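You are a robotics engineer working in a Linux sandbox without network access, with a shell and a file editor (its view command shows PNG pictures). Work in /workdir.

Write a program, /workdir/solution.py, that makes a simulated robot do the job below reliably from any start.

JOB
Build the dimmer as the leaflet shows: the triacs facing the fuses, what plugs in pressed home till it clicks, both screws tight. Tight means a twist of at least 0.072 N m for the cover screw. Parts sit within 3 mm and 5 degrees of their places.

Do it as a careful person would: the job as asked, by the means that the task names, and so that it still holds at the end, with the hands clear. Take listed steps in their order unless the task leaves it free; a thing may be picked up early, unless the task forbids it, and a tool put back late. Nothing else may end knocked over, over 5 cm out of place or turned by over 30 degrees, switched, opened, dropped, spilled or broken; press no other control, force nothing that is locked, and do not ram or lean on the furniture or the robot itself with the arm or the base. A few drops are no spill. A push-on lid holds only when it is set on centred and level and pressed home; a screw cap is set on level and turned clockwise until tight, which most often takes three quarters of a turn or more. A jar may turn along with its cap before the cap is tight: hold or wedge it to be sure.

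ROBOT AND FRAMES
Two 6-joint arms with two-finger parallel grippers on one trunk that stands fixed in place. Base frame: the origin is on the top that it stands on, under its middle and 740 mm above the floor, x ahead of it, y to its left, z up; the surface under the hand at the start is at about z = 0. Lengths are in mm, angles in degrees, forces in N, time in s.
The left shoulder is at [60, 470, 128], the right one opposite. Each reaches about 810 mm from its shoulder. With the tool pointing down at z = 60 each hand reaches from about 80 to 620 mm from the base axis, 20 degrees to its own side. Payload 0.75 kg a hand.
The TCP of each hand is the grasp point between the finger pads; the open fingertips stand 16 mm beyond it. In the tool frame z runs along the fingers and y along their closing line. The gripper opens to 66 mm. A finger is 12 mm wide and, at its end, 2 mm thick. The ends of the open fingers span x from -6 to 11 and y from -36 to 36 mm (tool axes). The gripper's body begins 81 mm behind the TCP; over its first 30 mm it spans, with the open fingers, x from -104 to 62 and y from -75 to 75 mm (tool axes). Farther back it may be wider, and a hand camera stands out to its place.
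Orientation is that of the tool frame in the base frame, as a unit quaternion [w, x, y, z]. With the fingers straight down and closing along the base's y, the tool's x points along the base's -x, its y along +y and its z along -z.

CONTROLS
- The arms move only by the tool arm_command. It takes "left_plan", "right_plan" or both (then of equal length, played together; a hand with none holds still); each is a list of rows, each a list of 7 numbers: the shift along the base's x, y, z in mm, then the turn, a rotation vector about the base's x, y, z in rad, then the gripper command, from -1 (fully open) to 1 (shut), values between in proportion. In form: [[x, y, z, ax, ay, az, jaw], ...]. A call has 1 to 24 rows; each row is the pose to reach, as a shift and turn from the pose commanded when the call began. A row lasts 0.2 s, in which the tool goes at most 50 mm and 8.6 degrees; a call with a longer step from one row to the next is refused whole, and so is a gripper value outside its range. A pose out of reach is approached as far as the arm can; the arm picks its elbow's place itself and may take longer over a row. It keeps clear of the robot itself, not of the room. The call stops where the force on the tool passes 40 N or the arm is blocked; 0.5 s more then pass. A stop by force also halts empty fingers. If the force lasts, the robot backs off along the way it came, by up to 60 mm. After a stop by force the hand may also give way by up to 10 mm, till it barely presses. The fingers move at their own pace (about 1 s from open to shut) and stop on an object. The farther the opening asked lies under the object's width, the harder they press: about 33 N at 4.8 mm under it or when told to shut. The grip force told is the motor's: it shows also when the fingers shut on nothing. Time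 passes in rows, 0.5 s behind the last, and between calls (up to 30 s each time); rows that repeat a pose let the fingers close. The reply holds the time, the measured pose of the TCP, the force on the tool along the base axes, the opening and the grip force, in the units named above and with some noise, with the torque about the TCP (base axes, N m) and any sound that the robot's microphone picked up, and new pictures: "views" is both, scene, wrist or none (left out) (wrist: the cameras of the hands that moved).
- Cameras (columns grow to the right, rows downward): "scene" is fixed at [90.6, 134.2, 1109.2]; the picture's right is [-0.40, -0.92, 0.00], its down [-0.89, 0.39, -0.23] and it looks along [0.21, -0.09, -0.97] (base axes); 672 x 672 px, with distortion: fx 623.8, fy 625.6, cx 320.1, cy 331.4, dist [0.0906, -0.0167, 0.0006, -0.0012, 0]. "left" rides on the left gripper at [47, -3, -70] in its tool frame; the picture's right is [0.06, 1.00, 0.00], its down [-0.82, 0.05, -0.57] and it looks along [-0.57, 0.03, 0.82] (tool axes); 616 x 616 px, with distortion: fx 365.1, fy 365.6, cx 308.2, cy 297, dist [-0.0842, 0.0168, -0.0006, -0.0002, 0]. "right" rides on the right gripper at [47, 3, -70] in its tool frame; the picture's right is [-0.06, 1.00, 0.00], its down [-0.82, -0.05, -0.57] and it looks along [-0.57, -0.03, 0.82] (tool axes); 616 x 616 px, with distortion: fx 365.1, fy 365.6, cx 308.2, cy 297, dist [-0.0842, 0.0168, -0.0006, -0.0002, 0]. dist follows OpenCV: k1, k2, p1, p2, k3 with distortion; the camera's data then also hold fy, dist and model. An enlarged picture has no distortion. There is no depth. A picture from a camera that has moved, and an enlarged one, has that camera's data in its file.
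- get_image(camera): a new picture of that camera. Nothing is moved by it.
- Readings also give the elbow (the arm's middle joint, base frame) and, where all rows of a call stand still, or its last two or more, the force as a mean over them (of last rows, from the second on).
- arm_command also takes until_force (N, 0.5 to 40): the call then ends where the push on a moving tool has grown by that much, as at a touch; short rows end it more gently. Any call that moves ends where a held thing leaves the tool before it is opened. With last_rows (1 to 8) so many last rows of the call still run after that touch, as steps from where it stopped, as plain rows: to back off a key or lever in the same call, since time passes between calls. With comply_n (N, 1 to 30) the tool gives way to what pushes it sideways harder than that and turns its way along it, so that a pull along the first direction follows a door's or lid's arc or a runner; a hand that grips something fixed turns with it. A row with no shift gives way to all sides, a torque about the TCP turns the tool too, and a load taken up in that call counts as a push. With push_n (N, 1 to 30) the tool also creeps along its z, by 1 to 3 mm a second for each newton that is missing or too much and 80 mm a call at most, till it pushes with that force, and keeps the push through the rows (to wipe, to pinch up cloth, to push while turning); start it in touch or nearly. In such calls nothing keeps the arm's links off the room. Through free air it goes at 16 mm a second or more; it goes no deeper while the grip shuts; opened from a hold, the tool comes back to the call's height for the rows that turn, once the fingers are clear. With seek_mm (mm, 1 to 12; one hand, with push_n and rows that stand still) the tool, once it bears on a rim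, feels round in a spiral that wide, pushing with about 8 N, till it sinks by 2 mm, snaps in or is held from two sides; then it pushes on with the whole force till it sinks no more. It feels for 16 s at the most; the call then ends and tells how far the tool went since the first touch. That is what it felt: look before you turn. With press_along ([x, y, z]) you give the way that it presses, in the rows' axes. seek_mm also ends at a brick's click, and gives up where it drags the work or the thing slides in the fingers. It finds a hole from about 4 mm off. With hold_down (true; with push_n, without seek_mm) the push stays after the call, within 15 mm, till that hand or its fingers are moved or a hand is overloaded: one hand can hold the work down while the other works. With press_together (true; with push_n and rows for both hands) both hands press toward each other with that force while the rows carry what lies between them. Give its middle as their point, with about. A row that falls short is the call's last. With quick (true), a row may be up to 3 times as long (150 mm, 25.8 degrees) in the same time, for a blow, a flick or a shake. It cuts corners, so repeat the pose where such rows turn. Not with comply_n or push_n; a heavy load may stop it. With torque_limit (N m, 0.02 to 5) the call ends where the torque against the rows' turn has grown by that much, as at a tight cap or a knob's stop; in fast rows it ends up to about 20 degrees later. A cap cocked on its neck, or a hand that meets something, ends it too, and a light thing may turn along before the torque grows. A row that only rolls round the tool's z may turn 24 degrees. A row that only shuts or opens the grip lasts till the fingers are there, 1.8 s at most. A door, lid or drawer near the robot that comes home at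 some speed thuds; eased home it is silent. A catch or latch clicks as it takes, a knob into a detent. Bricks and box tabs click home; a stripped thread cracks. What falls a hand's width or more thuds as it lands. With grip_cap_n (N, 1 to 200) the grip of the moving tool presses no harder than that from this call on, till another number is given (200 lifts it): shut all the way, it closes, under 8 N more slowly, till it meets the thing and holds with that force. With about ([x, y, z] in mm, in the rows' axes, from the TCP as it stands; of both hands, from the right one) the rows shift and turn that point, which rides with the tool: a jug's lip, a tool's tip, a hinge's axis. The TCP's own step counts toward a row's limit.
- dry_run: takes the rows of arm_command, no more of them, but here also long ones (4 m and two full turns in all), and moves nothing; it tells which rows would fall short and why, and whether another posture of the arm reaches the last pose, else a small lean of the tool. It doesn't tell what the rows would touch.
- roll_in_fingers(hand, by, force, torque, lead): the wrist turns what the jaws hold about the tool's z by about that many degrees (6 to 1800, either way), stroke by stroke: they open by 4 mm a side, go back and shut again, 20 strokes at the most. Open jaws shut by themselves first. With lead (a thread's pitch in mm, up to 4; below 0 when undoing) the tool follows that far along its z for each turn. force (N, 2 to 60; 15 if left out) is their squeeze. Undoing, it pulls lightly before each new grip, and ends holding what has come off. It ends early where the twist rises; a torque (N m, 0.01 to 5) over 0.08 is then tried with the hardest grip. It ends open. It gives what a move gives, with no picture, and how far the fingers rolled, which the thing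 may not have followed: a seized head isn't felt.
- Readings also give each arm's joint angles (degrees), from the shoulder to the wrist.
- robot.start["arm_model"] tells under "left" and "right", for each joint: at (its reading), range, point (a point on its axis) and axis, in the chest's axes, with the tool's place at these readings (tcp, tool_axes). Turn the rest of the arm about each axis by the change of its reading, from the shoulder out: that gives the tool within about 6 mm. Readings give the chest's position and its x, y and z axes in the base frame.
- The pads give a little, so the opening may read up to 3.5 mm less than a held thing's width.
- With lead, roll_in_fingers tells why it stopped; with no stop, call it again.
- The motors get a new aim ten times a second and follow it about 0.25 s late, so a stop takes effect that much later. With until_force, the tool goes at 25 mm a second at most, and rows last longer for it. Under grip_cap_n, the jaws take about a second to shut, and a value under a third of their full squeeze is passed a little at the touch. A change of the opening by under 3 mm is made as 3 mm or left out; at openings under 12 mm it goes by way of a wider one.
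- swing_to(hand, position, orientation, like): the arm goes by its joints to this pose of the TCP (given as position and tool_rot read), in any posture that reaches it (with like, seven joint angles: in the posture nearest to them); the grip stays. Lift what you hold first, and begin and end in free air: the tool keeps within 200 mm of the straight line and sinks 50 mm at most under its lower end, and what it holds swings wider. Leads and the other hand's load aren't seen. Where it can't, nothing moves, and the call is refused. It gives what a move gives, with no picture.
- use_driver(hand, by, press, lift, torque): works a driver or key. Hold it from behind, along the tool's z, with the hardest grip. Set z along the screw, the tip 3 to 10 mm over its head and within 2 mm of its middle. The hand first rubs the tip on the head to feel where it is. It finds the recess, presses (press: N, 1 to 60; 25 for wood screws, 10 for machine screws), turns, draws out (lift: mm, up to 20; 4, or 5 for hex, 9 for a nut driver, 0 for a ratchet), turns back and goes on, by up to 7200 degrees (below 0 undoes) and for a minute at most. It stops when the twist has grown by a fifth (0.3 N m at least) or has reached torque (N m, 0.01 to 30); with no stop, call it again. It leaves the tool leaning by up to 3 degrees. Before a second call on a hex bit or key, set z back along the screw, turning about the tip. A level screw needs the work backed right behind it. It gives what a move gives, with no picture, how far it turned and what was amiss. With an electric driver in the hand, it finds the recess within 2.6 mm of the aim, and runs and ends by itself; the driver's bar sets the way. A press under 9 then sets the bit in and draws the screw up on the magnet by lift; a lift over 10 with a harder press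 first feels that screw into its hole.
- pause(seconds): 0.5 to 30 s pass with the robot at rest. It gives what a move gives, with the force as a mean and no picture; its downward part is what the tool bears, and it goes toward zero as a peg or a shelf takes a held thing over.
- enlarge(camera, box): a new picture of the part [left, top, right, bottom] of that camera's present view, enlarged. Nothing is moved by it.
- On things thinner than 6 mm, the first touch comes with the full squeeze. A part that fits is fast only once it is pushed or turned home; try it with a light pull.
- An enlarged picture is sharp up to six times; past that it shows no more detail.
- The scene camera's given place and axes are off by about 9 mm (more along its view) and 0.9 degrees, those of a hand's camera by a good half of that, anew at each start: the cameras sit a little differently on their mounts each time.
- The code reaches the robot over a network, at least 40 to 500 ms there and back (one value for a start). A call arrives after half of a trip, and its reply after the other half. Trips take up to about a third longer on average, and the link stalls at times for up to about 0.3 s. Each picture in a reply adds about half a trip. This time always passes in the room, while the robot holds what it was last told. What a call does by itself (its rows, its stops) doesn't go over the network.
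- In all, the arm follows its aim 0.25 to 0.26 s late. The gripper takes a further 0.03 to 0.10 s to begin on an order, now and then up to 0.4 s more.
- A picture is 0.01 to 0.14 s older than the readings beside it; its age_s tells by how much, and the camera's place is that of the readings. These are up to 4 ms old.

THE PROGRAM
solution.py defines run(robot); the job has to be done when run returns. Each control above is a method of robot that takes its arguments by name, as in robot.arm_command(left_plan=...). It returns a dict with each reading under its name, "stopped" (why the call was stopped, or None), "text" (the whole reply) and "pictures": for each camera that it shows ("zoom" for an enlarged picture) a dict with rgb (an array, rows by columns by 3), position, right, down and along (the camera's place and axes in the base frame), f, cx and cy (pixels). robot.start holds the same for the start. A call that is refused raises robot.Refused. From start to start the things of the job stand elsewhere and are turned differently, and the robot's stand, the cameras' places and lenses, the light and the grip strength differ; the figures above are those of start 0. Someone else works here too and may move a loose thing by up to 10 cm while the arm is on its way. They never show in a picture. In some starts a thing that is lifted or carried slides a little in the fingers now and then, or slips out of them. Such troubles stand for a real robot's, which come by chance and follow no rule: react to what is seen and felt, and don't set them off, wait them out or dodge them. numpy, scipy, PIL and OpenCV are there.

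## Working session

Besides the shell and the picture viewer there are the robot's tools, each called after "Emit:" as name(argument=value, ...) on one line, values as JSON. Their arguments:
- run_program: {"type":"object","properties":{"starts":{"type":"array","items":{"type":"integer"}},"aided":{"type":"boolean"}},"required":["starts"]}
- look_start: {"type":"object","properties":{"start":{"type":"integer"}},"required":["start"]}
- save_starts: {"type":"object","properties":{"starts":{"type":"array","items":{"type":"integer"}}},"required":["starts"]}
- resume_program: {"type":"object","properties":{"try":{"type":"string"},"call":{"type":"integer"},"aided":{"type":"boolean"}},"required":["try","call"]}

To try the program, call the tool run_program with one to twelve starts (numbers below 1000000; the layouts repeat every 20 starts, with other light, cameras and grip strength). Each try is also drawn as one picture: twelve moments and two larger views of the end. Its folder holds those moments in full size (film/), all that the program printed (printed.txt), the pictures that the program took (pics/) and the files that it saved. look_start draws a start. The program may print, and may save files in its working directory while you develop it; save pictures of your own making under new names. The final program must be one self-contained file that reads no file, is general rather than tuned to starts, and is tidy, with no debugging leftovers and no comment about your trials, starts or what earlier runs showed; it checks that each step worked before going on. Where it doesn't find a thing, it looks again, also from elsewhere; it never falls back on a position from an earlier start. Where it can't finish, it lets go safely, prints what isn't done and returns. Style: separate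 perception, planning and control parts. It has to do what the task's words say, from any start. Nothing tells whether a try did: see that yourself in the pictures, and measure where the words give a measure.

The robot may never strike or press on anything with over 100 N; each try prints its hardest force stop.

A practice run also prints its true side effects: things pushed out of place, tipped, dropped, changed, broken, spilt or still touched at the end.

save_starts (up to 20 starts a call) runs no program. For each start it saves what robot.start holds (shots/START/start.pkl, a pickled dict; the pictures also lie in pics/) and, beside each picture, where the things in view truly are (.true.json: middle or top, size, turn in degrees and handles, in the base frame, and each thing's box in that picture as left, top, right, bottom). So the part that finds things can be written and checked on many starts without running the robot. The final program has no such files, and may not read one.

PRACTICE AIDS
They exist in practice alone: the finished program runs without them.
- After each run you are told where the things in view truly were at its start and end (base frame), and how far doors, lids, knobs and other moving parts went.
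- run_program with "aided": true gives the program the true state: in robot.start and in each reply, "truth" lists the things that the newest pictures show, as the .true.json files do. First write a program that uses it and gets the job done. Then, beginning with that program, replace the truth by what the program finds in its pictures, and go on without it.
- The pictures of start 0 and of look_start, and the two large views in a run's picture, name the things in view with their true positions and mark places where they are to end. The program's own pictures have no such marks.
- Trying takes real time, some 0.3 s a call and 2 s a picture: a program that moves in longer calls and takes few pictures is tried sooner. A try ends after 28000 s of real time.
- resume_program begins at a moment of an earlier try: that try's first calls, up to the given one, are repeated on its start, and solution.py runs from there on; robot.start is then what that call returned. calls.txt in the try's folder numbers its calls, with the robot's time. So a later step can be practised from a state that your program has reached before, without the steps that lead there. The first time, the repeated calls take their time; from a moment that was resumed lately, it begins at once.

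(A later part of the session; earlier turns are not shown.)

```bash
cd /workdir && cat src/j_arm.py src/k_looking.py
```

```text
# ======================================================================================
# Control, part 1: one arm with its gripper and hand camera
# ======================================================================================

FRICTION = np.array([0.2, 0.72, 0.42, 0.3, 0.2, 0.25])
STIFFNESS = np.array([75.0, 300.0, 300.0, 95.0, 125.0, 40.0])
PARKED = np.array([0.0, -15.0, 92.0, 0.0, 103.0, 0.0])


class Arm:
    """Works in true joint angles and poses: the readings, corrected by the calibration.

    FRICTION (degrees) is how far each joint trails its command, STIFFNESS (N m per rad) how it yields to load.
    """

    def __init__(self, robot, side):
        self.robot, self.side = robot, side
        self.jaw, self.heard, self.partner = -1.0, "", None
        self.load, self.taken = None, None
        self.bias = np.zeros(3)
        self.note(robot.start)
        self.aim = turned(self.read, aligning(self.read[:3, 2], -UP), self.read[:3, 3])
        self.calibration = Calibration(side, inverse(self.read) @ View(robot.start["pictures"][side]).pose)

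    @property
    def offsets(self):
        return self.calibration.offsets

    def fixtures(self):
        """The parts of the robot that this arm must keep off: the camera's post, both feet and the other arm, parked."""
        solids = [rod(58, 0, 30, BLACK), rod(26, 0, 1000, BLACK)]
        for x, y, _ in SHOULDERS.values():
            solids += [rod(100, 0, 25, BLACK, x, y), rod(62, 0, 200, BLACK, x, y)]
        other = [SHOULDERS[self.partner.side], forward(self.partner.side, PARKED)[:3, 3]]
        return solids + [Solid(np.vstack([rod(110, 0, 1000, BLACK, x, y).points for x, y, _ in other]))]

    def reach(self, pose):
        """Joint angles for a pose of the tool, or None if they aren't well within the arm's range."""
        joints = backward(self.side, pose)
        return joints if joints is not None and allowed(joints - self.offsets) else None

    def permitted(self, joints, probe):
        """Whether the robot, going by its readings, will let the hand come so near the arm's own foot."""
        points = apply(forward(self.side, joints - self.offsets), probe.points) - SHOULDERS[self.side] * (1, 1, 0)
        return bool((np.hypot(points[:, 0], points[:, 1]) > np.where(points[:, 2] < 80, 118, 80)).all())

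    def note(self, reply):
        w, x, y, z = reply[self.side + "_tool_rot"]
        self.read = frame(Rotation.from_quat([x, y, z, w]).as_matrix(), reply[self.side + "_position"] + self.bias)
        self.opening, self.reply = reply[self.side + "_opening"], reply
        self.force = np.array(reply.get(self.side + "_mean force", reply[self.side + "_wrist_force"]))
        self.heard += reply["text"]

    def heard_click(self):
        return "snap" in self.heard or "click" in self.heard

    @property
    def joints(self):
        return backward(self.side, self.read) + self.offsets

    @property
    def pose(self):
        return forward(self.side, self.joints)

    @property
    def camera(self):
        return self.calibration.camera(self.joints - self.offsets)

    def play(self, rows, **options):
        """Runs through joint angles, one set a row."""
        poses = [forward(self.side, joints - self.offsets) for joints in rows]
        calls = math.ceil(len(poses) / 20)
        for part in np.array_split(np.array(poses), calls):
            plan = [[*map(float, pose[:3, 3] - self.aim[:3, 3]), *map(float, to_twist(pose @ inverse(self.aim))[3:]),
                     self.jaw] for pose in part]
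            try:
                self.note(self.robot.arm_command(**{self.side + "_plan": plan}, **options))
            except self.robot.Refused as refusal:
                raise Trouble(f"a move was refused: {refusal}") from refusal
            self.aim = part[-1]
            if self.reply["stopped"] or "out of reach" in self.reply["text"] or gap(self.aim, self.read)[0] > 35:
                self.aim = self.read
                raise Trouble(self.reply["stopped"] or "the arm fell short")

    @property
    def aimed(self):
        return backward(self.side, self.aim) + self.offsets

    def paced(self, waypoints, speed=1.0):
        """Rows along straight legs in joint space, each eased in and out."""
        rows = []
        for a, b in zip(waypoints, waypoints[1:]):
            poses = [forward(self.side, a + (b - a) * share) for share in np.linspace(0, 1, 9)]
            steps = np.array([gap(p, q) for p, q in zip(poses, poses[1:])]) / (42.0, 7.6)
            length = max(8 * steps.max(), np.abs(b - a).max() / 10.0) / speed
            if length > 0.02:
                pace = np.ones(math.ceil(length + 1))
                pace[[0, -1]] = 0.5
                rows += [a + (b - a) * share for share in np.cumsum(pace) / pace.sum()]
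        return rows

    def travel(self, waypoints, speed=1.0):
        rows = self.paced([self.aimed, *waypoints], speed)
        if rows:
            self.play(rows)

    def solve(self, pose):
        joints = backward(self.side, pose)
        if joints is None:
            raise Trouble("out of reach")
        return joints

    def sinking(self, pose):
        """The way each joint turns as the tool goes down through a pose."""
        return np.clip((self.solve(moved(pose, -UP)) - self.solve(pose)) / 0.004, -1.0, 1.0)

    def approach(self, pose, tolerance=None, via=(), run=7.0):
        """Comes down slowly onto a pose, with the slack of every joint taken up on the same side.

        So approached, the arm trails its command by a repeatable amount, which each pass takes into the aim.
        """
        goal = self.solve(pose)
        start = self.solve(moved(pose, run * UP)) - 2.6 * FRICTION * np.sign(self.sinking(pose) + 0.5)
        ramp = [start + (goal - start) * share for share in (0.0, 0.2, 0.42, 0.62, 0.8, 0.92, 0.98, 1.0)]
        for gain in (1.0,) if tolerance is None else (0.6, 0.5, 0.4, 0.3):
            self.play(self.paced([self.aimed, *via, start]) + ramp)
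            miss = self.pose[:3, 3] - pose[:3, 3]
            self.aim, via = blend(self.aim, self.read, gain if norm(miss) < 2.0 else 1.0), ()
            P('    app', self.pose[:3, 3] - pose[:3, 3], self.joints - goal) #dev
            if tolerance is None or norm(miss * (1, 1, 0.4)) < tolerance:
                break

    def glide(self, pose, step=3.0):
        """Goes straight to a pose at a given number of mm a row."""
        start = forward(self.side, self.aimed)
        distance, angle = gap(start, pose)
        count = math.ceil(max(distance / step, angle / 4.0)) + 1
        shares = np.minimum(np.arange(1, count + 1) / (count - 0.6), 1.0)
        self.play([self.solve(blend(start, pose, share)) for share in shares])

    def rise(self, height):
        """Goes straight up after coming down, the slack of the joints taken up first."""
        pose = forward(self.side, self.aimed)
        slack = -1.6 * FRICTION * self.sinking(pose)
        heights = [h for h in (0, 1, 3, 7, 13, 21, 31, 43, 57, 72, 88) if h < height] + [height] * 2
        rows = [backward(self.side, moved(pose, h * UP)) for h in heights]
        self.play([joints + slack for joints in rows if joints is not None])

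    def press(self, pose, force):
        """Leans on whatever holds the tool at a pose, straight down with a force in N."""
        joints = self.solve(pose)
        lever = jacobian(self.side, joints)[2] * math.degrees(1e-3)
        start, goal = self.aimed, joints - np.degrees(force * lever / STIFFNESS)
        self.play([start + (goal - start) * share for share in (0.25, 0.5, 0.75, 1.0, 1.0, 1.0)])

    def roll(self, degrees, axis, step=22.0, **options):
        """Turns the tool about the z axis of a pose that is given in its own frame."""
        start, count = forward(self.side, self.aimed) @ axis, math.ceil(abs(degrees) / step)
        self.play([self.solve(start @ rot_z(degrees * k / count) @ inverse(axis)) for k in range(1, count + 1)], **options)

    def twist(self, degrees, axis, torque):
        """Rolls slowly until something holds against a torque in N m; says whether it did."""
        try:
            self.roll(degrees, axis, 7.0, torque_limit=torque)
        except Trouble as trouble:
            if "torque" not in str(trouble):
                raise
            return True
        return False

    def set_opening(self, opening):
        """Chooses the opening that the fingers take during the next move."""
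        self.jaw = float(np.clip(1 - 2 * opening / WIDEST, -1.0, 1.0))

    @property
    def wanted_opening(self):
        return (1 - self.jaw) * WIDEST / 2

    def grip(self, opening):
        self.set_opening(opening)
        self.play([self.aimed] * 2)

    def view(self, picture):
        view = View(picture)
        self.read = view.pose @ inverse(self.calibration.told)
        view.pose, view.fingers = self.camera, [(finger_shape(self.opening), self.pose)]
        return view

    def look(self):
        """A picture at rest; it also tells how the readings differ from the place that is stated for the camera."""
        self.play([self.aimed], views="wrist")
        read, view = self.read, self.view(self.reply["pictures"][self.side])
        self.bias = self.bias + self.read[:3, 3] - read[:3, 3]
        return view

    def look_closely(self, view, point, radius):
        """An enlarged picture of the surroundings of a point, which must show in the present view."""
        half = float(np.clip(radius * view.scale(point), view.size[0] / 12, view.size[0] / 2 - 1))
        x, y = map(float, np.clip(view.project(point), half, view.size - half))
        reply = self.robot.enlarge(camera=self.side, box=[x - half, y - half, x + half, y + half])
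        return self.view(reply["pictures"]["zoom"])


# ======================================================================================
# Control, part 2: looking about
# ======================================================================================

ROUGHLY = spread(15, 4)


class Lookout:
    """Moves the hand cameras about to calibrate the arms and to keep the world up to date."""

    def __init__(self, robot):
        self.robot, self.world = robot, World()
        self.left, self.right = Arm(robot, "left"), Arm(robot, "right")
        self.left.partner, self.right.partner = self.right, self.left

    def way(self, arm, joints):
        """Waypoints that take the hand, with whatever it holds, to some joint angles."""
        probe = Probe(max(arm.opening, arm.wanted_opening), arm.load)
        return route(arm, Terrain(self.world, arm, arm.load), probe, arm.aimed, joints)

    def park(self, arm):
        if np.abs(arm.aimed - PARKED).max() > 6:
            arm.travel(self.way(arm, PARKED))

    def look_from(self, arm, joints):
        arm.travel(self.way(arm, joints))
        return arm.look()

    def look_at(self, arm, point, distance, sight=-UP):
        """A view of a point, from as near a line of sight as is handy."""
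        options = viewpoints(arm, Terrain(self.world, arm, arm.load), point, distance)
        if not options:
            raise Trouble("no place to look from")
        return self.look_from(arm, min(options, key=lambda option: angle_between(option[1], sight)
                                       + 0.12 * np.abs(option[0] - arm.aimed).max())[0])

    def find_base(self):
        """Finds the base roughly, by the scene camera; if need be with the left arm swung out of its way."""
        self.right.travel([PARKED])
        best = (0.0, None)
        for swing in (10, 80, -35):
            if best[0] < 0.72:
                self.left.travel([PARKED + (swing, 0, 0, 0, 0, 0)])
                view = balanced(View(self.robot.get_image(camera="scene")["pictures"]["scene"]))
                best = max([best, *detect([(view, [])], BASE)], key=lambda pair: pair[0])
        if best[0] < 0.5:
            raise Trouble("the base is not to be seen")
        return Thing(BASE, best[1])

    def calibrate(self, arm, thing, count):
        """Looks at a thing in postures as unlike as can be, to learn where the arm truly is."""
        calibration, used = arm.calibration, []
        terrain, options = Terrain(self.world, arm), []
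        for distance in (255, 320, 380):
            if len(options) < 30:
                options += [(joints, angle_between(sight, -UP)) for joints, sight
                            in viewpoints(arm, terrain, thing.pose[:3, 3], distance) if sight[2] < -0.62]
        for _ in range(2 * count):
            if len(calibration.sightings) >= count or len(used) >= len(options):
                break
            used.append(max(options, key=lambda option: min((norm((option[0] - other) * (1, 1, 1, 1, 1, 0.45))
                                                             for other in used), default=0.0) - 0.6 * option[1])[0])
            view = self.look_from(arm, used[-1])
            if calibration.fingers is None and calibration.see_fingers(view, arm.pose, arm.opening):
                view.pose = arm.camera
            others, first = self.world.scene(view, thing), not calibration.sightings
            fit = track(view, thing.kind, thing.pose, others, 64 if first else 16, 8, ROUGHLY, 16 if first else 4)
            for reach in (6, 4):
                fit = fit_edges(view, thing.kind.solids, fit.pose, ROUGHLY, others, reach)
            if fit.quality > 0.45 and calibration.fingers is not None:
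                calibration.see(arm.joints - arm.offsets, view, thing, fit)
        if len(calibration.sightings) < 3:
            raise Trouble(f"the {arm.side} arm can't make out the {thing.kind.name}")

    def views_of(self, places):
        """Balanced views of places on the table, as far as the left hand can get them."""
        views = []
        for x, y in places:
            with contextlib.suppress(Trouble):
                views.append(balanced(self.look_at(self.left, np.array([x, y, 0.0]), 280)))
        return views

    def sweep(self, offset=0.0):
        """Views that cover the work area."""
        columns = np.array([170.0, 330.0, 490.0]) - offset / 2
        return self.views_of((x, y) for row, y in enumerate(np.arange(480 - offset, -200, -190))
                             for x in columns[::(-1) ** row])

    def search(self, kind, near):
        """The loose things of a kind; if none is known, looks for one near a place, round it, and all over."""
        ring = [near[:2] + 90 * rot_z(angle)[:2, 0] for angle in (45, 135, 225, 315)]
        for look in (lambda: self.views_of([near[:2]]), lambda: self.views_of(ring), self.sweep, lambda: self.sweep(95)):
            if not self.world.loose(kind):
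                self.world.take_stock(look())
        if not self.world.loose(kind):
            self.world.mirages.clear()
            raise Trouble(f"the {kind.name} is not to be found")
        return self.world.loose(kind)
```

```bash
cd /workdir && cat src/l_skills.py src/n_job.py
```

```text
# ======================================================================================
# Control, part 3: picking up, setting down and fitting
# ======================================================================================

NEARBY = spread((6, 6, 0.8), (0.3, 0.3, 10))
NUDGES = ((0, 0, 0), (1.1, 0, 0), (-1.1, 0, 0), (0, 1.1, 0), (0, -1.1, 0), (2.2, 0, 0), (-2.2, 0, 0))


class Handler(Lookout):
    """The single steps of the work; each checks its result and raises Trouble if it went wrong."""

    def hover(self, arm, pose):
        """Brings the tool to rest at a pose in free air, from above."""
        arm.approach(pose, via=self.way(arm, arm.solve(moved(pose, 7 * UP)))[:-1])

    def measure(self, view, thing):
        """Renews the pose of a resting thing from a close view, and gives it as this view has it."""
        others = self.world.scene(view, thing)
        fit = track(view, thing.kind, thing.pose, others, 10.0, sigma=NEARBY)
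        covered = coverage(balanced(view), thing.kind, fit.pose, others)
        P('  measure', thing.kind.name, round(fit.quality, 2), fit.count, round(covered, 2), tw(fit.pose @ inverse(thing.pose))[3:], fit.pose[:3, 3] - thing.pose[:3, 3]) #dev
        SHOW('measure', view, thing.kind, fit.pose, others) #dev
        if fit.quality < 0.3 or fit.quality + covered < 0.8:
            self.world.doubt(thing)
            raise Trouble(f"the {thing.kind.name} is not where it was")
        thing.pose = levelled(fit.pose, thing.pose)
        return fit.pose

    def tell_twins(self, arm, view, thing):
        """Settles by a close look which way round a thing lies; says whether that is as it was thought."""
        if thing.settled:
            return True
        close = arm.look_closely(view, thing.pose[:3, 3], thing.kind.radius + 4)
        scores, fits = rate_twins(close, thing.kind, thing.pose, self.world.scene(close, thing))
        P('  twins', scores) #dev
        SHOW('twins', close, thing.kind, fits[scores.argmax()].pose, []) #dev
        thing.settled = np.ptp(np.sort(scores)[-2:]) > 15
        thing.pose = thing.pose @ thing.kind.twins[scores.argmax()]
        return scores.argmax() == 0

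    def measure_load(self, arm, view):
        """Renews the pose of the held thing in the hand."""
        thing = arm.load
        if thing.kind is SCREW:
            view = arm.look_closely(view, thing.pose[:3, 3], 14)
        others, basis = self.world.scene(view, thing), arm.pose @ shift(*PINCH)
        fit = track_held(view, thing.kind, thing.pose, others, basis)
        P('  held', thing.kind.name, round(fit.quality, 2), fit.count, tw(inverse(basis) @ fit.pose @ inverse(thing.pose) @ basis), arm.opening) #dev
        SHOW('held', view, thing.kind, fit.pose, others) #dev
        if (arm.opening < 1 or fit.quality < (0.22 if thing.kind is DRIVER else 0.35)
                or angle_between(fit.pose[:3, 2], thing.pose[:3, 2]) > (6 if thing.kind in LARGE else 18)):
            raise Trouble(f"the {thing.kind.name} is not in the hand as it should be")
        thing.pose = fit.pose

    def measure_carrier(self, view, carrier, reaches=(4, 20)):
        """Renews the pose of the dimmer by one of its large parts, and gives that as this view has it."""
        others = self.world.scene(view, carrier)
        for reach in reaches:
            fit = track(view, carrier.kind, carrier.pose, others, reach, reach / 3, spread((3, 3, 1), (0.4, 0.4, 2)))
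            P('  carrier', carrier.kind.name, round(fit.quality, 2), fit.count, tw(inverse(carrier.pose) @ fit.pose)) #dev
            SHOW('carrier', view, carrier.kind, fit.pose, others) #dev
            if fit.quality > 0.45:
                carrier.root.pose = levelled(fit.pose, carrier.pose) @ inverse(carrier.pose) @ carrier.root.pose
                return fit.pose
        raise Trouble(f"the {carrier.kind.name} is not where it was")

    def take(self, thing, move):
        """Grips a thing as planned, unless a close look shows that the plan has to be made anew."""
        arm, planned, tool = move.arm, thing.pose, thing.pose @ inverse(move.hold)
        depth = apply(planned, thing.kind.pinch)[2] + thing.kind.span(move.hold) / 2 - apply(tool, TIP_CORNERS)[:, 2].min()
        arm.set_opening(move.opening)
        self.hover(arm, moved(tool, (depth + 18) * UP))
        view = arm.look()
        self.world.tried.append(tool)
        seen = self.measure(view, thing)
        if not self.tell_twins(arm, view, thing) or norm(thing.pose[:3, 3] - planned[:3, 3]) > 5:
            self.world.tried.pop()
            return False
        tool = moved(thing.pose, 0.6 * (seen - thing.pose)[:3, 3]) @ inverse(move.hold)
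        arm.approach(moved(tool, (depth + 3) * UP), 1.1)
        arm.glide(tool, 4.0)
        P('  at grasp', tw(inverse(tool) @ arm.pose), arm.force) #dev
        arm.grip(0.0)
        P('  gripped', arm.opening, thing.kind.span(move.hold), arm.reply[arm.side + '_grasp_force']) #dev
        if not -3.6 < arm.opening - thing.kind.span(move.hold) < 2.0:
            raise Trouble(f"the fingers missed the {thing.kind.name}")
        arm.load, arm.taken = thing, (tool, thing.pose)
        thing.pose = tool @ move.hold
        thing.ride(arm)
        thing.local = moved(thing.local, (0, -apply(thing.local, thing.kind.pinch)[1], 0))
        return True

    def release(self, arm, carrier, pose, height=28):
        """Lets go of the load, which is then taken to lie at a pose on a carrier (None: the table)."""
        arm.grip(arm.opening + 11)
        arm.load.carrier, arm.load.local, arm.load = carrier, pose, None
        arm.rise(height)

    def lower(self, arm, tool, start, proud):
        """Lowers the tool in stages from a height over a pose; says whether it got there."""
        for height in np.r_[np.arange(start - 5.0, 3.0, -8.0), -0.8]:
            arm.glide(moved(tool, height * UP), 2.0)
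            P('  lowered', round(height, 1), arm.pose[:3, 3] - tool[:3, 3], arm.force) #dev
            if arm.pose[2, 3] - tool[2, 3] > (height + 3.3 if height > 0 else proud):
                return False
        return True

    def set_down(self, move):
        arm, thing = move.arm, move.arm.load
        self.hover(arm, moved(move.target @ inverse(thing.local), 14 * UP))
        self.measure_load(arm, arm.look())
        tool = move.target @ inverse(thing.local)
        arm.approach(moved(tool, 4 * UP), 1.6)
        if not self.lower(arm, tool, 4, 4):
            raise Trouble(f"something is in the way of the {thing.kind.name}")
        thing.settled = len(thing.kind.twins) == 1
        self.release(arm, None, move.target)

    def put_back(self, arm):
        """Lays the load down where it came from, feeling for the ground in case it has slid in the fingers."""
        tool, pose = arm.taken
        self.hover(arm, moved(tool, 22 * UP))
        self.lower(arm, tool, 20, 0)
        self.release(arm, None, pose)

    def drag(self, holder, rider, move):
        """Draws the fuse holder along the table."""
        if self.take(holder, move):
            arm, way = move.arm, (move.target - holder.pose)[:3, 3] * (1, 1, 0)
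            arm.glide(moved(arm.taken[0], way + 0.8 * UP), 3.0)
            rider.pose = moved(rider.pose, way)
            self.release(arm, None, moved(arm.taken[1], way))

    def press_home(self, arm, forces):
        """Presses harder and harder until something snaps in; says whether it did."""
        stuck = arm.pose
        for force in forces:
            if not arm.heard_click():
                arm.press(stuck, force)
                P('  pressed', force, arm.pose[:3, 3] - stuck[:3, 3], arm.force) #dev
        arm.press(arm.pose, 0)
        return arm.heard_click()

    def push_home(self, arm, thing):
        """Presses on a thing's top with the shut fingertips; says whether it snapped in."""
        tool = Planner(self.world, (arm,), thing).poke()
        arm.set_opening(0.0)
        self.hover(arm, moved(tool, 12 * UP))
        arm.approach(moved(tool, 6 * UP), 1.0)
        self.lower(arm, moved(tool, -1.5 * UP), 11, 0)
        clicked = self.press_home(arm, (16, 24, 30, 36))
        arm.set_opening(40.0)
        arm.rise(28)
        return clicked

    def insert(self, move, seat, carrier):
        """Puts the load into its seat, trying a little aside where it catches on the rim, and presses it home."""
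        arm, thing = move.arm, move.arm.load
        place = min((seat.pose @ alike for alike in thing.kind.symmetries),
                    key=lambda place: gap(carrier.pose @ place, move.target)[1])
        seen, tool = move.target @ inverse(place), move.target @ inverse(thing.local)
        if thing.kind is COVER:
            self.hover(arm, moved(tool, 76 * UP))
            self.measure_load(arm, arm.look())
            tool = move.target @ inverse(thing.local)
            arm.approach(moved(tool, 72 * UP), 1.5)
            if not self.lower(arm, moved(tool, (seat.entry + 7) * UP), 40, 3):
                raise Trouble("the cover is caught on something")
        else:
            self.hover(arm, moved(tool, (seat.entry + 8) * UP))
        for nudge in NUDGES:
            view = arm.look()
            self.measure_load(arm, view)
            if thing.kind not in LARGE:
                seen = self.measure_carrier(view, carrier)
            tool = seen @ moved(place, nudge) @ inverse(thing.local)
            arm.approach(moved(tool, (seat.entry + 2.5) * UP), 0.65)
            arm.heard = ""
            if self.lower(arm, tool, seat.entry, seat.proud) or arm.heard_click():
                break
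            arm.rise(max(tool[2, 3] + seat.entry + 8 - arm.pose[2, 3], 8))
        else:
            raise Trouble(f"the {thing.kind.name} does not go in")
        clicked = self.press_home(arm, (12, 20, 26) if seat.clicks else (8, 12) if thing.kind is SCREW else ())
        self.release(arm, carrier, place)
        if not (seat.clicks and (clicked or self.push_home(arm, thing))):
            self.check_seated(arm, thing)

    def check_seated(self, arm, thing):
        """Looks whether a thing that was just let go sits as it should; if not, it counts as loose again."""
        large = thing.kind in LARGE
        for look in (arm.look, lambda: self.look_at(arm, thing.pose[:3, 3], 260 if large else 170)):
            view = look()
            expected = thing.pose if large else self.measure_carrier(view, thing.carrier) @ thing.local
            if thing.kind is SCREW:
                view = arm.look_closely(view, expected[:3, 3], 14)
            pose = seated(view, thing.kind, expected, self.world.scene(view, thing))
            if pose is not None:
                thing.pose = levelled(pose, thing.pose) if large else thing.pose
                return
        thing.ride(None)
        raise Trouble(f"the {thing.kind.name} does not sit right")


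# ======================================================================================
# The job
# ======================================================================================

TRIES = 8


class Builder(Fitter):
    """Goes through the leaflet step by step, and starts a step afresh where it goes wrong."""

    def __init__(self, robot):
        super().__init__(robot)
        self.seats, self.handled = leaflet(), None

    def steps(self):
        """What is to be done, in order: words for it, the action and what it is done to."""
        steps = [("find the parts", self.survey)]
        for seat in self.seats:
            steps.append((f"fit the {seat.kind.name}", self.fill, seat))
        screws = [seat for seat in self.seats if seat.kind is SCREW]
        knobs = sum(seat.kind is KNOB for seat in self.seats)
        steps[-knobs:-knobs] = [*(("run the screw down", self.screw_in, seat) for seat in screws),
                                *(("tighten the screw", self.screw_tight, seat) for seat in screws),
                                ("put the screwdriver back", self.return_driver)]
        return steps

    def survey(self):
        self.world.things = [self.find_base()]
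        self.left.calibration.sightings.clear()
        self.calibrate(self.left, self.world.things[0], 7)
        self.world.take_stock(self.sweep(), unusual=False)
        if any(map(self.world.missing, STOCK)):
            self.world.take_stock(self.sweep(95))

    def last_place(self):
        return (self.handled or self.world.topmost()).pose[:3, 3]

    def engage(self, arm):
        """Clears the table for one arm; says whether that arm was ready to work."""
        self.park(arm.partner)
        if len(arm.calibration.sightings) >= 3:
            return True
        self.calibrate(arm, (self.world.loose(BOARD) or [self.world.topmost()])[0], 6)
        return False

    def choose(self, seat, goal):
        """The thing to go into a seat and the next move for it, or else a move for the holder that it lies on."""
        if not self.world.loose(seat.kind):
            self.park(self.right)
        things = sorted(self.search(seat.kind, self.last_place()),
                        key=lambda thing: (thing is not self.handled, round(tilt(thing.kind, thing.pose, goal) / 45)))
        for thing in things:
            move = Planner(self.world, (self.left, self.right), thing).next_move(seat, goal)
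            if move:
                return thing, thing, move
        for thing, holder in itertools.product(things, self.world.all_of(HOLDER)):
            move = gap(thing.pose, holder.pose)[0] < 35 and Planner(self.world, (self.left,), thing).drag(holder, seat, goal)
            if move:
                return thing, holder, move
        self.handled = things[0]
        self.world.doubt(things[0])
        raise Trouble(f"there is no way to take the {seat.kind.name}")

    def fill(self, seat):
        """Brings a thing into a seat, setting it down on the way where it has to be turned or handed on."""
        carrier = self.world.all_of(seat.carrier)[0]
        for _ in range(12):
            self.handled, thing, move = self.choose(seat, carrier.pose @ seat.pose)
            arm = move.arm
            P('MOVE', arm.side, thing.kind.name, thing.pose[:3, 3], 'cost', round(move.cost), 'lean', round(lean_of(thing.pose @ inverse(move.hold))), round(lean_of(move.target @ inverse(move.hold))), move.final or move.target[:3, 3]) #dev
            if not self.engage(arm):
                continue
            if thing.kind is HOLDER:
                self.drag(thing, self.handled, move)
                continue
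            if move.final and thing.kind in LARGE:
                place = inverse(carrier.pose) @ move.target
                self.hover(arm, moved(move.target @ inverse(move.hold), 50 * UP))
                move = move._replace(target=self.measure_carrier(arm.look(), carrier) @ place)
            if self.take(thing, move):
                arm.rise(20)
                if move.final:
                    self.insert(move, seat, carrier)
                    seat.thing = thing
                    return
                self.set_down(move)
        raise Trouble(f"the {seat.kind.name} does not get to its seat")

    def screw_in(self, seat):
        self.handled = seat.thing
        self.run_down(seat.thing)

    def screw_tight(self, seat):
        if self.left.load is None:
            self.take_driver(self.last_place())
        self.handled = self.left.load
        self.tighten(seat.thing)

    def return_driver(self):
        """Lays the screwdriver down, and sees that it lies where it did."""
        for _ in range(3):
            if self.left.load is not None:
                self.put_back(self.left)
            self.world.take_stock(self.views_of([self.driver_home[:2, 3]]))
            pose = self.search(DRIVER, self.last_place())[0].pose
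            P('  driver lies', gap(pose, self.driver_home)[0], angle_between(pose[:3, 2], self.driver_home[:3, 2])) #dev
            if gap(pose, self.driver_home)[0] < 35 and angle_between(pose[:3, 2], self.driver_home[:3, 2]) < 20:
                return
            self.take_driver(self.last_place())
        raise Trouble("the screwdriver is not back in its place")

    def free(self, arm):
        """Gets a hand clear and empty."""
        if arm.load is None:
            arm.grip(max(arm.wanted_opening, arm.opening + 8))
        if arm.pose[2, 3] < 200:
            arm.rise(35)
        if arm.load is not None and arm.opening < 1:
            P('  dropped', arm.load.kind.name) #dev
            self.world.things.remove(arm.load)
            arm.load.ride(None)
            arm.load = None
        if arm.load is not None:
            self.put_back(arm)
        arm.set_opening(WIDEST)

    def recover(self):
        """After trouble: empties the hands, then looks again at the dimmer and at where the work was."""
        self.free(self.right)
        self.free(self.left)
        self.park(self.right)
        if len(self.left.calibration.sightings) >= 3:
            dimmer = self.world.topmost()
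            views = self.views_of([self.last_place()[:2], dimmer.pose[:2, 3]])
            for view in views[1:]:
                with contextlib.suppress(Trouble):
                    self.measure_carrier(view, dimmer, (8, 100))
            self.world.take_stock(views)

    def attempt(self, words, action, *arguments):
        """Does one step; says whether it got done."""
        self.world.tried.clear()
        for _ in range(TRIES):
            try:
                action(*arguments)
                return True
            except Trouble as trouble:
                print(f"Trying again to {words}: {trouble}.")
                P('TROUBLE', words, trouble) #dev
            try:
                self.recover()
            except Trouble as trouble:
                print(f"While getting clear: {trouble}.")
                P('TROUBLE in recover', trouble) #dev
        return False

    def build(self):
        steps = self.steps()
        while steps and self.attempt(*steps[0]):
            steps.pop(0)
        for arm in (self.right, self.left):
            with contextlib.suppress(Trouble):
                self.free(arm)
            with contextlib.suppress(Trouble):
                self.park(arm)
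        print("Not done: " + ", ".join(words for words, *_ in steps) + "." if steps else "The dimmer is built.")


def run(robot):
    Builder(robot).build()
```

```bash
cd /workdir && cat src/c_models.py src/h_world.py
```

```text
# ======================================================================================
# The dimmer: its parts, and where the leaflet puts them (x right, y back, z up as assembled)
# ======================================================================================

TABLE, BLACK, GREY, STEEL = (122, 143, 157), (30, 30, 32), (128, 132, 137), (120, 118, 117)
WHITE, IVORY, BEIGE, CARD = (195, 195, 188), (185, 175, 150), (192, 190, 173), (165, 130, 90)
RED, ORANGE, COPPER, BRASS, RUBBER = (154, 53, 49), (195, 114, 48), (160, 82, 35), (200, 155, 55), (52, 50, 47)
YELLOW, GREEN, PCB, TRACE, BLUE = (178, 150, 47), (60, 122, 75), (42, 80, 55), (60, 122, 78), (58, 91, 146)

PLATE_TOP = 8.0
BOARD_BOTTOM = PLATE_TOP + 7.0
BOARD_THICKNESS = 1.6
COVER_HEIGHT = 52.0
CHAMFER = 1.0
SIDES = (-1, 1)


class Kind:
    """A sort of thing.

    keys: colours that give it away in a picture, each with the middle and the breadth of its patch.
    ups: the directions of its own frame that can point up when it rests, the usual one first.
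    turns: how many turns about its z leave it looking the same (0: any); flips: whether it has no top end.
    twins: turns that leave its outline alike, so that only a close look tells them apart.
    pinch: the point to take it by; spans: its width there along each own axis that the fingers may close along.
    """

    def __init__(self, name, solids, keys=(), ups=((0, 0, 1),), turns=1, flips=False, twins=(),
                 pinch=(0, 0, 0), spans=None):
        self.name, self.solids, self.keys, self.turns, self.flips = name, Shape(solids), keys, turns, flips
        self.pinch, self.spans = np.array(pinch, float), spans
        self.corners = np.vstack([solid.points for solid in solids])
        self.corners = self.corners[ConvexHull(self.corners).vertices]
        self.radius = np.linalg.norm(self.corners, axis=1).max()
        self.rests = [self.resting(rot_x(180) if up[2] == -1 else aligning(up, UP)) for up in ups]
        count = turns or 48
        self.symmetries = [rot_z(360 * k / count) @ rot_x(flip) for k in range(count) for flip in (0, 180)[:1 + flips]]
        self.twins = [np.eye(4), *twins]
        self.skin = np.vstack([solid.skin(max(3.0, self.radius / 16)) for solid in solids if solid.solid])

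    def span(self, hold):
        """Its width between the fingers, given its pose in the hand."""
        return self.spans[np.abs(hold[1, :len(self.spans)]).argmax()]

    def resting(self, pose, level=0.0):
        """The pose lowered or raised until the thing stands on the level."""
        return moved(pose, (level - apply(pose, self.corners)[:, 2].min()) * UP)


def base_shape():
    top = PLATE_TOP
    solids = [box(196, 172, top - 3, top, GREY, 0, -14), box(195, 171, 0, top - 3, GREY, 0, -14, fit=False)]
    for s in SIDES:
        solids += [box(170, 3.3, top - 1, top + 5, GREY, 0, s * 67.2, fit=False),
                   box(3.3, 120, top - 1, top + 5, GREY, s * 93.2, 0, fit=False),
                   lathe([(top, 4.5), (top + 48.5, 4.5), (top + 50, 3.3)], BRASS, s * 80),
                   rod(6.8, top - 1, BOARD_BOTTOM, BRASS, s * 80),
                   *socket(30.6, 14.6, top, 6, GREEN, s * 47, -86.9)]
    return solids + [rod(4, top - 1, BOARD_BOTTOM, BRASS, x, y) for x in (-60, 0, 60) for y in (-55, 0, 55)]


def board_shape():
    top = BOARD_THICKNESS
    solids = [box(178, 126, 0, top, PCB), box(30, 26.5, 1, 27.2, BLUE, 0, 3), *socket(28.7, 20.6, top, 5, BLACK, 0, 46),
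              *socket(26.7, 11.6, top, 4, BLACK, 0, -28), *socket(26.7, 11.6, top, 4, BLACK, 0, -50)]
    for s in SIDES:
        x = s * 47
        solids += [*socket(26.6, 18.6, top, 5.3, IVORY, x, 46),
                   lathe([(1, 4.5), (14.7, 4.5), (17.7, 3)], IVORY, x, 12),
                   box(13.6, 13.6, 1, 14.2, (45, 85, 65), x, -50), rod(4, 1, 21, STEEL, x, -50), rod(3, 1, 62, STEEL, x, -50),
                   rod(6, top - 0.02, top + 0.02, TABLE, s * 80, solid=False)]
        for a, b in (((26, -12), (26, 4)), ((69, 20), (69, 33)), ((76, -58), (76, -30)),
                     ((18, 46), (30, 46)), ((18, -50), (36, -50))):
            solids.append(stripe((s * a[0], a[1]), (s * b[0], b[1]), 2.7, top, TRACE))
        for end in SIDES:
            solids += [box(5.5, 15, 1, 14, STEEL, x + end * 14.5, -22, fit=False),
                       box(1.2, 8, 1, 9.5, STEEL, x + end * 20.2, -22, fit=False)]
    return solids


def cover_shape():
    top = COVER_HEIGHT
    solids = [box(196, 144, 0, top, BEIGE), box(77.5, 12.8, 70, 79.7, BLACK)]
    for s in SIDES:
        solids += [box(8, 12.8, top - 1, 70, BLACK, s * 34.75), rod(3.3, top - 0.02, top + 0.02, BLACK, s * 80, solid=False),
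                   rod(5.05, top - 0.02, top + 0.02, BLACK, s * 47, -50, solid=False)]
        solids += [stripe((s * 25.2, y), (s * 68.8, y), 2.05, top, BLACK) for y in 20.1 + 5.54 * np.arange(5)]
    return solids


def plug(length, width, height, colour, top=None):
    """A block about its middle, chamfered at the foot."""
    foot = -height / 2
    return slab([(foot, length - 2 * CHAMFER, width - 2 * CHAMFER), (foot + CHAMFER, length, width),
                 (-foot if top is None else top, length, width)], colour)


def triac_shape():
    fins = [box(1.5, 12, -9, 17, BLACK, x, 3) for x in np.linspace(-12.25, 12.25, 7)]
    stubs = [box(1.5, 4, -9, 17, BLACK, s * x, -7) for s in SIDES for x in (8.2, 12.25)]
    return [plug(26, 18, 34, RED, -9), box(26, 2.4, -9, 17, BLACK, 0, -4), *fins, *stubs]


def terminal_shape():
    windows = [box(4.8, 0.2, 0.0, 4.8, BLACK, x, s * 7, solid=False) for x in (-9, 0, 9) for s in SIDES]
    screws = [rod(2.3, 10.4, 10.7, STEEL, x, solid=False, shiny=True) for x in (-9, 0, 9)]
    return [plug(30, 14, 21, GREEN), *windows, *screws]


def holder_shape():
    posts = [box(3, 6, 1, 9.3, CARD, s * 22 + e * 7.5, y) for s in SIDES for e in SIDES for y in (-11.8, 11.8)]
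    return [box(74, 30, 0, 5.8, CARD), *posts]


def block_shape():
    return [box(70, 30, 0, 10, CARD), *(rod(2.6, 9.98, 10.02, BLACK, s * 20, solid=False) for s in SIDES)]


def screw_shape():
    return [lathe([(0, 4.5), (3, 4.5), (4, 3.6)], STEEL, shiny=True),
            lathe([(-12, 1.6), (-11, 2.3), (0, 2.3)], STEEL, shiny=True),
            rod(3.6, 3.98, 4.02, STEEL, solid=False), rod(2.88, 4.0, 4.04, STEEL, solid=False, shiny=True)]


def driver_shape():
    return [lathe([(-102, 0.8), (-99, 2.7), (-86, 2.9)], BLACK), rod(3, -86, 2, STEEL, shiny=True),
            lathe([(1.8, 6), (3, 9), (5.6, 11.4), (10.5, 12.5), (25.5, 11.7)], YELLOW),
            lathe([(25.5, 11.7), (34, 13.4), (44, 14.9), (54, 15.5), (87, 15.8)], RUBBER),
            lathe([(87, 15.8), (92, 15.8), (96.5, 14.5), (100, 11.5), (102.5, 6)], YELLOW)]


FACES = ((0, 1, 0), (0, -1, 0), (0, 0, 1), (1, 0, 0), (-1, 0, 0), (0, 0, -1))
HALF_TURNS = (rot_x(180), rot_y(180), rot_z(180))

BASE = Kind("base", base_shape(), [(GREY, (0, -14, PLATE_TOP), 175)])
BOARD = Kind("board", board_shape(), [(BLUE, (0, 3, 22), 32)], pinch=(0, 3, 15), spans=(30, 26.5))
COVER = Kind("cover", cover_shape(), [(BLACK, (0, 0, 76), 38)], pinch=(0, 0, 72), spans=(None, 12))
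HOLDER = Kind("fuse holder", holder_shape(), [(CARD, (0, 0, 5), 46)], turns=2, pinch=(0, 0, 3), spans=(None, 30))
BLOCK = Kind("screw block", block_shape(), [(CARD, (0, 0, 9), 48)], turns=2)
FUSE = Kind("fuse", [rod(4.8, -10, 10, WHITE), *(rod(5, *sorted((s * 10, s * 19)), STEEL, shiny=True) for s in SIDES)],
            [(WHITE, (0, 0, 0), 16)], [(1, 0, 0)], 0, True, spans=(9.6, 9.6))
CHOKE = Kind("choke", [lathe([(s * z, r) for z, r in ((3.6, 12.7), (5.1, 12.3), (6.15, 11.2), (6.5, 9.8)) for s in SIDES], COPPER),
                       rod(5.5, -6.52, 6.52, (55, 48, 45), fit=False, solid=False, shiny=True)],
             [(COPPER, (0, 0, 0), 23)], [(0, 0, 1), (1, 0, 0)], 0, True, spans=(25.4, 25.4))
CAPACITOR = Kind("capacitor", [plug(26, 11, 20, YELLOW)],
                 [(YELLOW, (0, 0, 0), 24)], [FACES[k] for k in (0, 2, 3, 5)], 2, twins=HALF_TURNS[:1],
                 pinch=(0, 0, 3), spans=(26, 11, 20))
RELAY = Kind("relay", [plug(28, 20, 28, ORANGE)],
             [(ORANGE, (0, 0, 0), 31)], [FACES[k] for k in (0, 2, 3, 5)], 2, twins=map(rot_y, (90, 180, 270)),
             pinch=(0, 0, 4), spans=(28, 20, 28))
TRIAC = Kind("triac", triac_shape(), [(RED, (0, 0, -13), 20)], FACES, twins=HALF_TURNS[2:],
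             pinch=(0, 0, 4), spans=(26, 18, 34))
TERMINAL = Kind("terminal block", terminal_shape(),
                [(GREEN, (0, 0, 0), 27)], [FACES[k] for k in (0, 2, 3, 5)], 2, twins=HALF_TURNS[:1],
                pinch=(0, 0, 3.5), spans=(30, 14, 21))
SCREW = Kind("screw", screw_shape(), [(STEEL, (0, 0, -2), 9.5)], [(0.978, 0, 0.208), (0, 0, -1)], 0, pinch=(0, 0, 1.4), spans=(9, 9))
KNOB = Kind("knob", [lathe([(-9, 12.2), (8, 12.2), (8.8, 11.2)], BLACK), rod(9.2, 8.7, 8.9, ORANGE, solid=False)],
            [(ORANGE, (0, 0, 9), 16), (BLACK, (0, 0, 0), 23)], [(0, 0, 1), (1, 0, 0), (0, 0, -1)], 0, spans=(24.6, 24.6))
DRIVER = Kind("screwdriver", driver_shape(), [(RUBBER, (0, 0, 56), 44)], [(0.997, 0, 0.076)], 0,
              pinch=(0, 0, 72), spans=(32, 32))
LARGE = (BOARD, COVER)
FLAT = (*LARGE, BASE, HOLDER, BLOCK)
DRIVER_TIP = np.array([0.0, 0.0, -102.0])
SCREW_TOP = np.array([0.0, 0.0, 4.0])


def finger_shape(opening):
    """Both fingers in the tool's frame: the wedges and the heels behind them."""
    solids = []
    for s in SIDES:
        wedge = [(x, y, 16) for x in (-1.4, 8.6) for y in (0, 1.5)] + [(x, y, -36) for x in (-19.8, 19.3) for y in (5.1, 24.2)]
        heel = [(x, y, z) for z, xs in ((-33, (-19, 19)), (-42, (-27, 27)), (-65, (-22, 22))) for x in xs for y in (5, 25)]
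        for points, exact in ((wedge, True), (heel, False)):
            solids.append(Solid([(x, s * (opening / 2 + y), z) for x, y, z in points], (38, 38, 38), fit=exact))
    return Shape(solids)


def hand_shape():
    """The gripper behind its fingers: rail, motor and wrist, hand camera, and the bracket opposite it."""
    bracket = [(-25, -108), (-50, -103), (-88, -88), (-104, -96), (-104, -118), (-70, -135), (-25, -128)]
    return [box(48, 150, -92, -65, BLACK), box(56, 64, -225, -92, BLACK), box(42, 16, -88, -68, BLACK, 42),
            Solid([(x, y, z) for x, z in bracket for y in (-24, 24)])]


class Seat:
    """Where a kind of thing belongs on its carrier.

    entry: how far above that it first meets its guides; proud: how far above it a thing within its guides may stop;
    steepest: how far the hand may lean to fit it; clicks: whether it has to be pressed home.
    """

    def __init__(self, kind, carrier, pose, entry, steepest, clicks=False, proud=2.7):
        self.kind, self.carrier, self.pose = kind, carrier, pose
        self.entry, self.steepest, self.clicks, self.proud = entry, steepest, clicks, proud
        self.thing = None


def leaflet():
    """The seats in the leaflet's order."""
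    top = BOARD_THICKNESS
    return [Seat(BOARD, BASE, shift(z=BOARD_BOTTOM), 43, 36),
            *(Seat(FUSE, BOARD, shift(s * 47, -22, top + 9) @ rot_y(90), 7, 24, True, 1.0) for s in SIDES),
            *(Seat(CHOKE, BOARD, shift(s * 47, 12, top + 6.5), 16, 31) for s in SIDES),
            *(Seat(CAPACITOR, BOARD, shift(0, y, top + 10), 4, 16, True) for y in (-28, -50)),
            Seat(RELAY, BOARD, shift(0, 46, top + 14), 5, 16, True),
            *(Seat(TRIAC, BOARD, shift(s * 47, 46, top + 17), 5.3, 16, True) for s in SIDES),
            *(Seat(TERMINAL, BASE, shift(s * 47, -86.9, PLATE_TOP + 10.5), 6, 16, True) for s in SIDES),
            Seat(COVER, BASE, shift(z=PLATE_TOP), 19, 21),
            *(Seat(SCREW, COVER, shift(s * 80, 0, COVER_HEIGHT + 6), 6, 46) for s in SIDES),
            *(Seat(KNOB, COVER, shift(s * 47, -50, COVER_HEIGHT + 10), 14, 16, True) for s in SIDES)]


# ======================================================================================
# Perception, part 4: what is known to be on the table
# ======================================================================================

STOCK = {BASE: 1, BOARD: 1, COVER: 1, HOLDER: 1, BLOCK: 1, DRIVER: 1, FUSE: 2, CHOKE: 2, CAPACITOR: 2, RELAY: 1, TRIAC: 2,
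         TERMINAL: 2, SCREW: 2, KNOB: 2}
GRID_CORNER, GRID_SIZE, CELL = np.array([-200, -720]), np.array([1000, 1480]), 4


class Thing:
    """A thing and its pose; one that is held or fitted rides on its carrier."""

    def __init__(self, kind, pose):
        self.kind, self.carrier, self.local = kind, None, pose
        self.settled = len(kind.twins) == 1

    @property
    def pose(self):
        return self.local if self.carrier is None else self.carrier.pose @ self.local

    @pose.setter
    def pose(self, pose):
        self.local = pose if self.carrier is None else inverse(self.carrier.pose) @ pose

    @property
    def root(self):
        """The lowest of the things that this one is fitted to."""
        return self.carrier.root if isinstance(self.carrier, Thing) else self

    def ride(self, carrier):
        pose, self.carrier = self.pose, carrier
        self.pose = pose

    def overlaps(self, other):
        """Whether a good part of this thing lies inside another."""
        points = apply(inverse(other.pose) @ self.pose, 0.85 * self.kind.skin[::len(self.kind.skin) // 60 + 1])
        inside = [(points @ solid.planes[:, :3].T + solid.planes[:, 3] < 0).all(1) for solid in other.kind.solids]
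        return np.any(inside, axis=0).mean() > 0.15 or norm(self.pose[:3, 3] - other.pose[:3, 3]) < 6


class World:
    """The things recognised so far, and the cells of the table that are known to bear nothing else.

    mirages: things that a close look did not bear out; tried: the grasps already tried for the present step.
    """

    def __init__(self):
        self.things, self.mirages, self.tried = [], [], []
        self.bare = np.zeros(GRID_SIZE // CELL, bool)

    def all_of(self, kind):
        return [thing for thing in self.things if thing.kind is kind]

    def loose(self, kind):
        return [thing for thing in self.all_of(kind) if thing.carrier is None]

    def topmost(self):
        """The uppermost large part of the dimmer as it stands."""
        return next(thing for kind in (COVER, BOARD, BASE) for thing in self.all_of(kind) if thing.root.kind is BASE)

    def missing(self, kind):
        return STOCK[kind] - len(self.all_of(kind))

    def doubt(self, thing):
        self.things.remove(thing)
        self.mirages.append(thing)

    def scene(self, view, *left_out):
        """What a view should show, apart from some things."""
        return [(thing.kind.solids, thing.pose) for thing in self.things if thing not in left_out] + view.fingers

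    def sights(self, views, *left_out):
        return [(view, self.scene(view, *left_out)) for view in views]

    def discover(self, views, usual=True):
        """Looks in balanced views for what is missing: large things first, as small ones may lie on them."""
        for kinds in ((BOARD, COVER, HOLDER, BLOCK, DRIVER), (FUSE, CHOKE, CAPACITOR, RELAY, TRIAC, TERMINAL, KNOB), (SCREW,)):
            found = [(score, Thing(kind, pose)) for kind in filter(self.missing, kinds)
                     for score, pose in detect(self.sights(views), kind, usual)]
            for score, thing in sorted(found, key=lambda pair: -pair[0]):
                P('  cand', thing.kind.name, round(score, 2), thing.pose[:3, 3], self.missing(thing.kind), any(map(thing.overlaps, self.things))) #dev
                doubts = sum(other.kind is thing.kind and gap(other.pose, thing.pose)[0] < 8 for other in self.mirages)
                if score > 0.42 and doubts < 2 and self.missing(thing.kind) and not any(map(thing.overlaps, self.things)):
                    self.things.append(thing)

    def take_stock(self, views, unusual=True):
        """Drops the loose things that balanced views show to be gone, and looks for whatever is missing."""
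        for thing in [thing for thing in self.things if thing.carrier is None and thing.kind is not BASE]:
            sights = self.sights(views, thing)
            if (any(exposure(view, thing.kind, thing.pose, others) > 0.8 for view, others in sights)
                    and evidence(sights, thing.kind, thing.pose) < 0.2):
                P('  gone', thing.kind.name, thing.pose[:3, 3]) #dev
                self.things.remove(thing)
        for usual in (True, False)[:1 + unusual]:
            self.discover(views, usual)
        for view in views:
            self.note_bare(view)

    def note_bare(self, view):
        """Marks the cells at which a balanced view shows the table or a known thing."""
        cells = np.dstack([*(np.indices(self.bare.shape) + 0.5) * CELL + GRID_CORNER[:, None, None], 0.0 * self.bare])
        eye, pixels = view.pose[:3, 3], view.project(cells)
        distance = np.linalg.norm(cells - eye, axis=-1)
        seen = view.contains(pixels, 2) & (eye[2] > 0.7 * distance) & (apply(inverse(view.pose), cells)[..., 2] > 0)
        self.bare |= seen & (mismatch(sample(view.rgb, pixels), TABLE, 0.45) < 0.13)
        seen &= ~self.bare
        scene = self.scene(view)
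        owner = cast(eye, (cells[seen] - eye) / distance[seen][:, None], scene)[3]
        self.bare[seen] = (owner >= 0) & (owner < len(scene) - len(view.fingers))

    def strange_heights(self):
        """How high whatever else there is may rise, judged by its breadth; one value a mm."""
        strange = cv2.morphologyEx(np.uint8(~self.bare), cv2.MORPH_OPEN, np.ones((2, 2), np.uint8))
        strange = cv2.morphologyEx(strange, cv2.MORPH_CLOSE, np.ones((5, 5), np.uint8))
        inside = np.minimum(cv2.distanceTransform(strange, cv2.DIST_L2, 3), 100) * CELL
        heights = np.where(inside > 0, np.minimum(6 + 1.5 * inside, 100), 0)
        return np.kron(heights, np.ones((CELL, CELL))).astype(np.float32)
```

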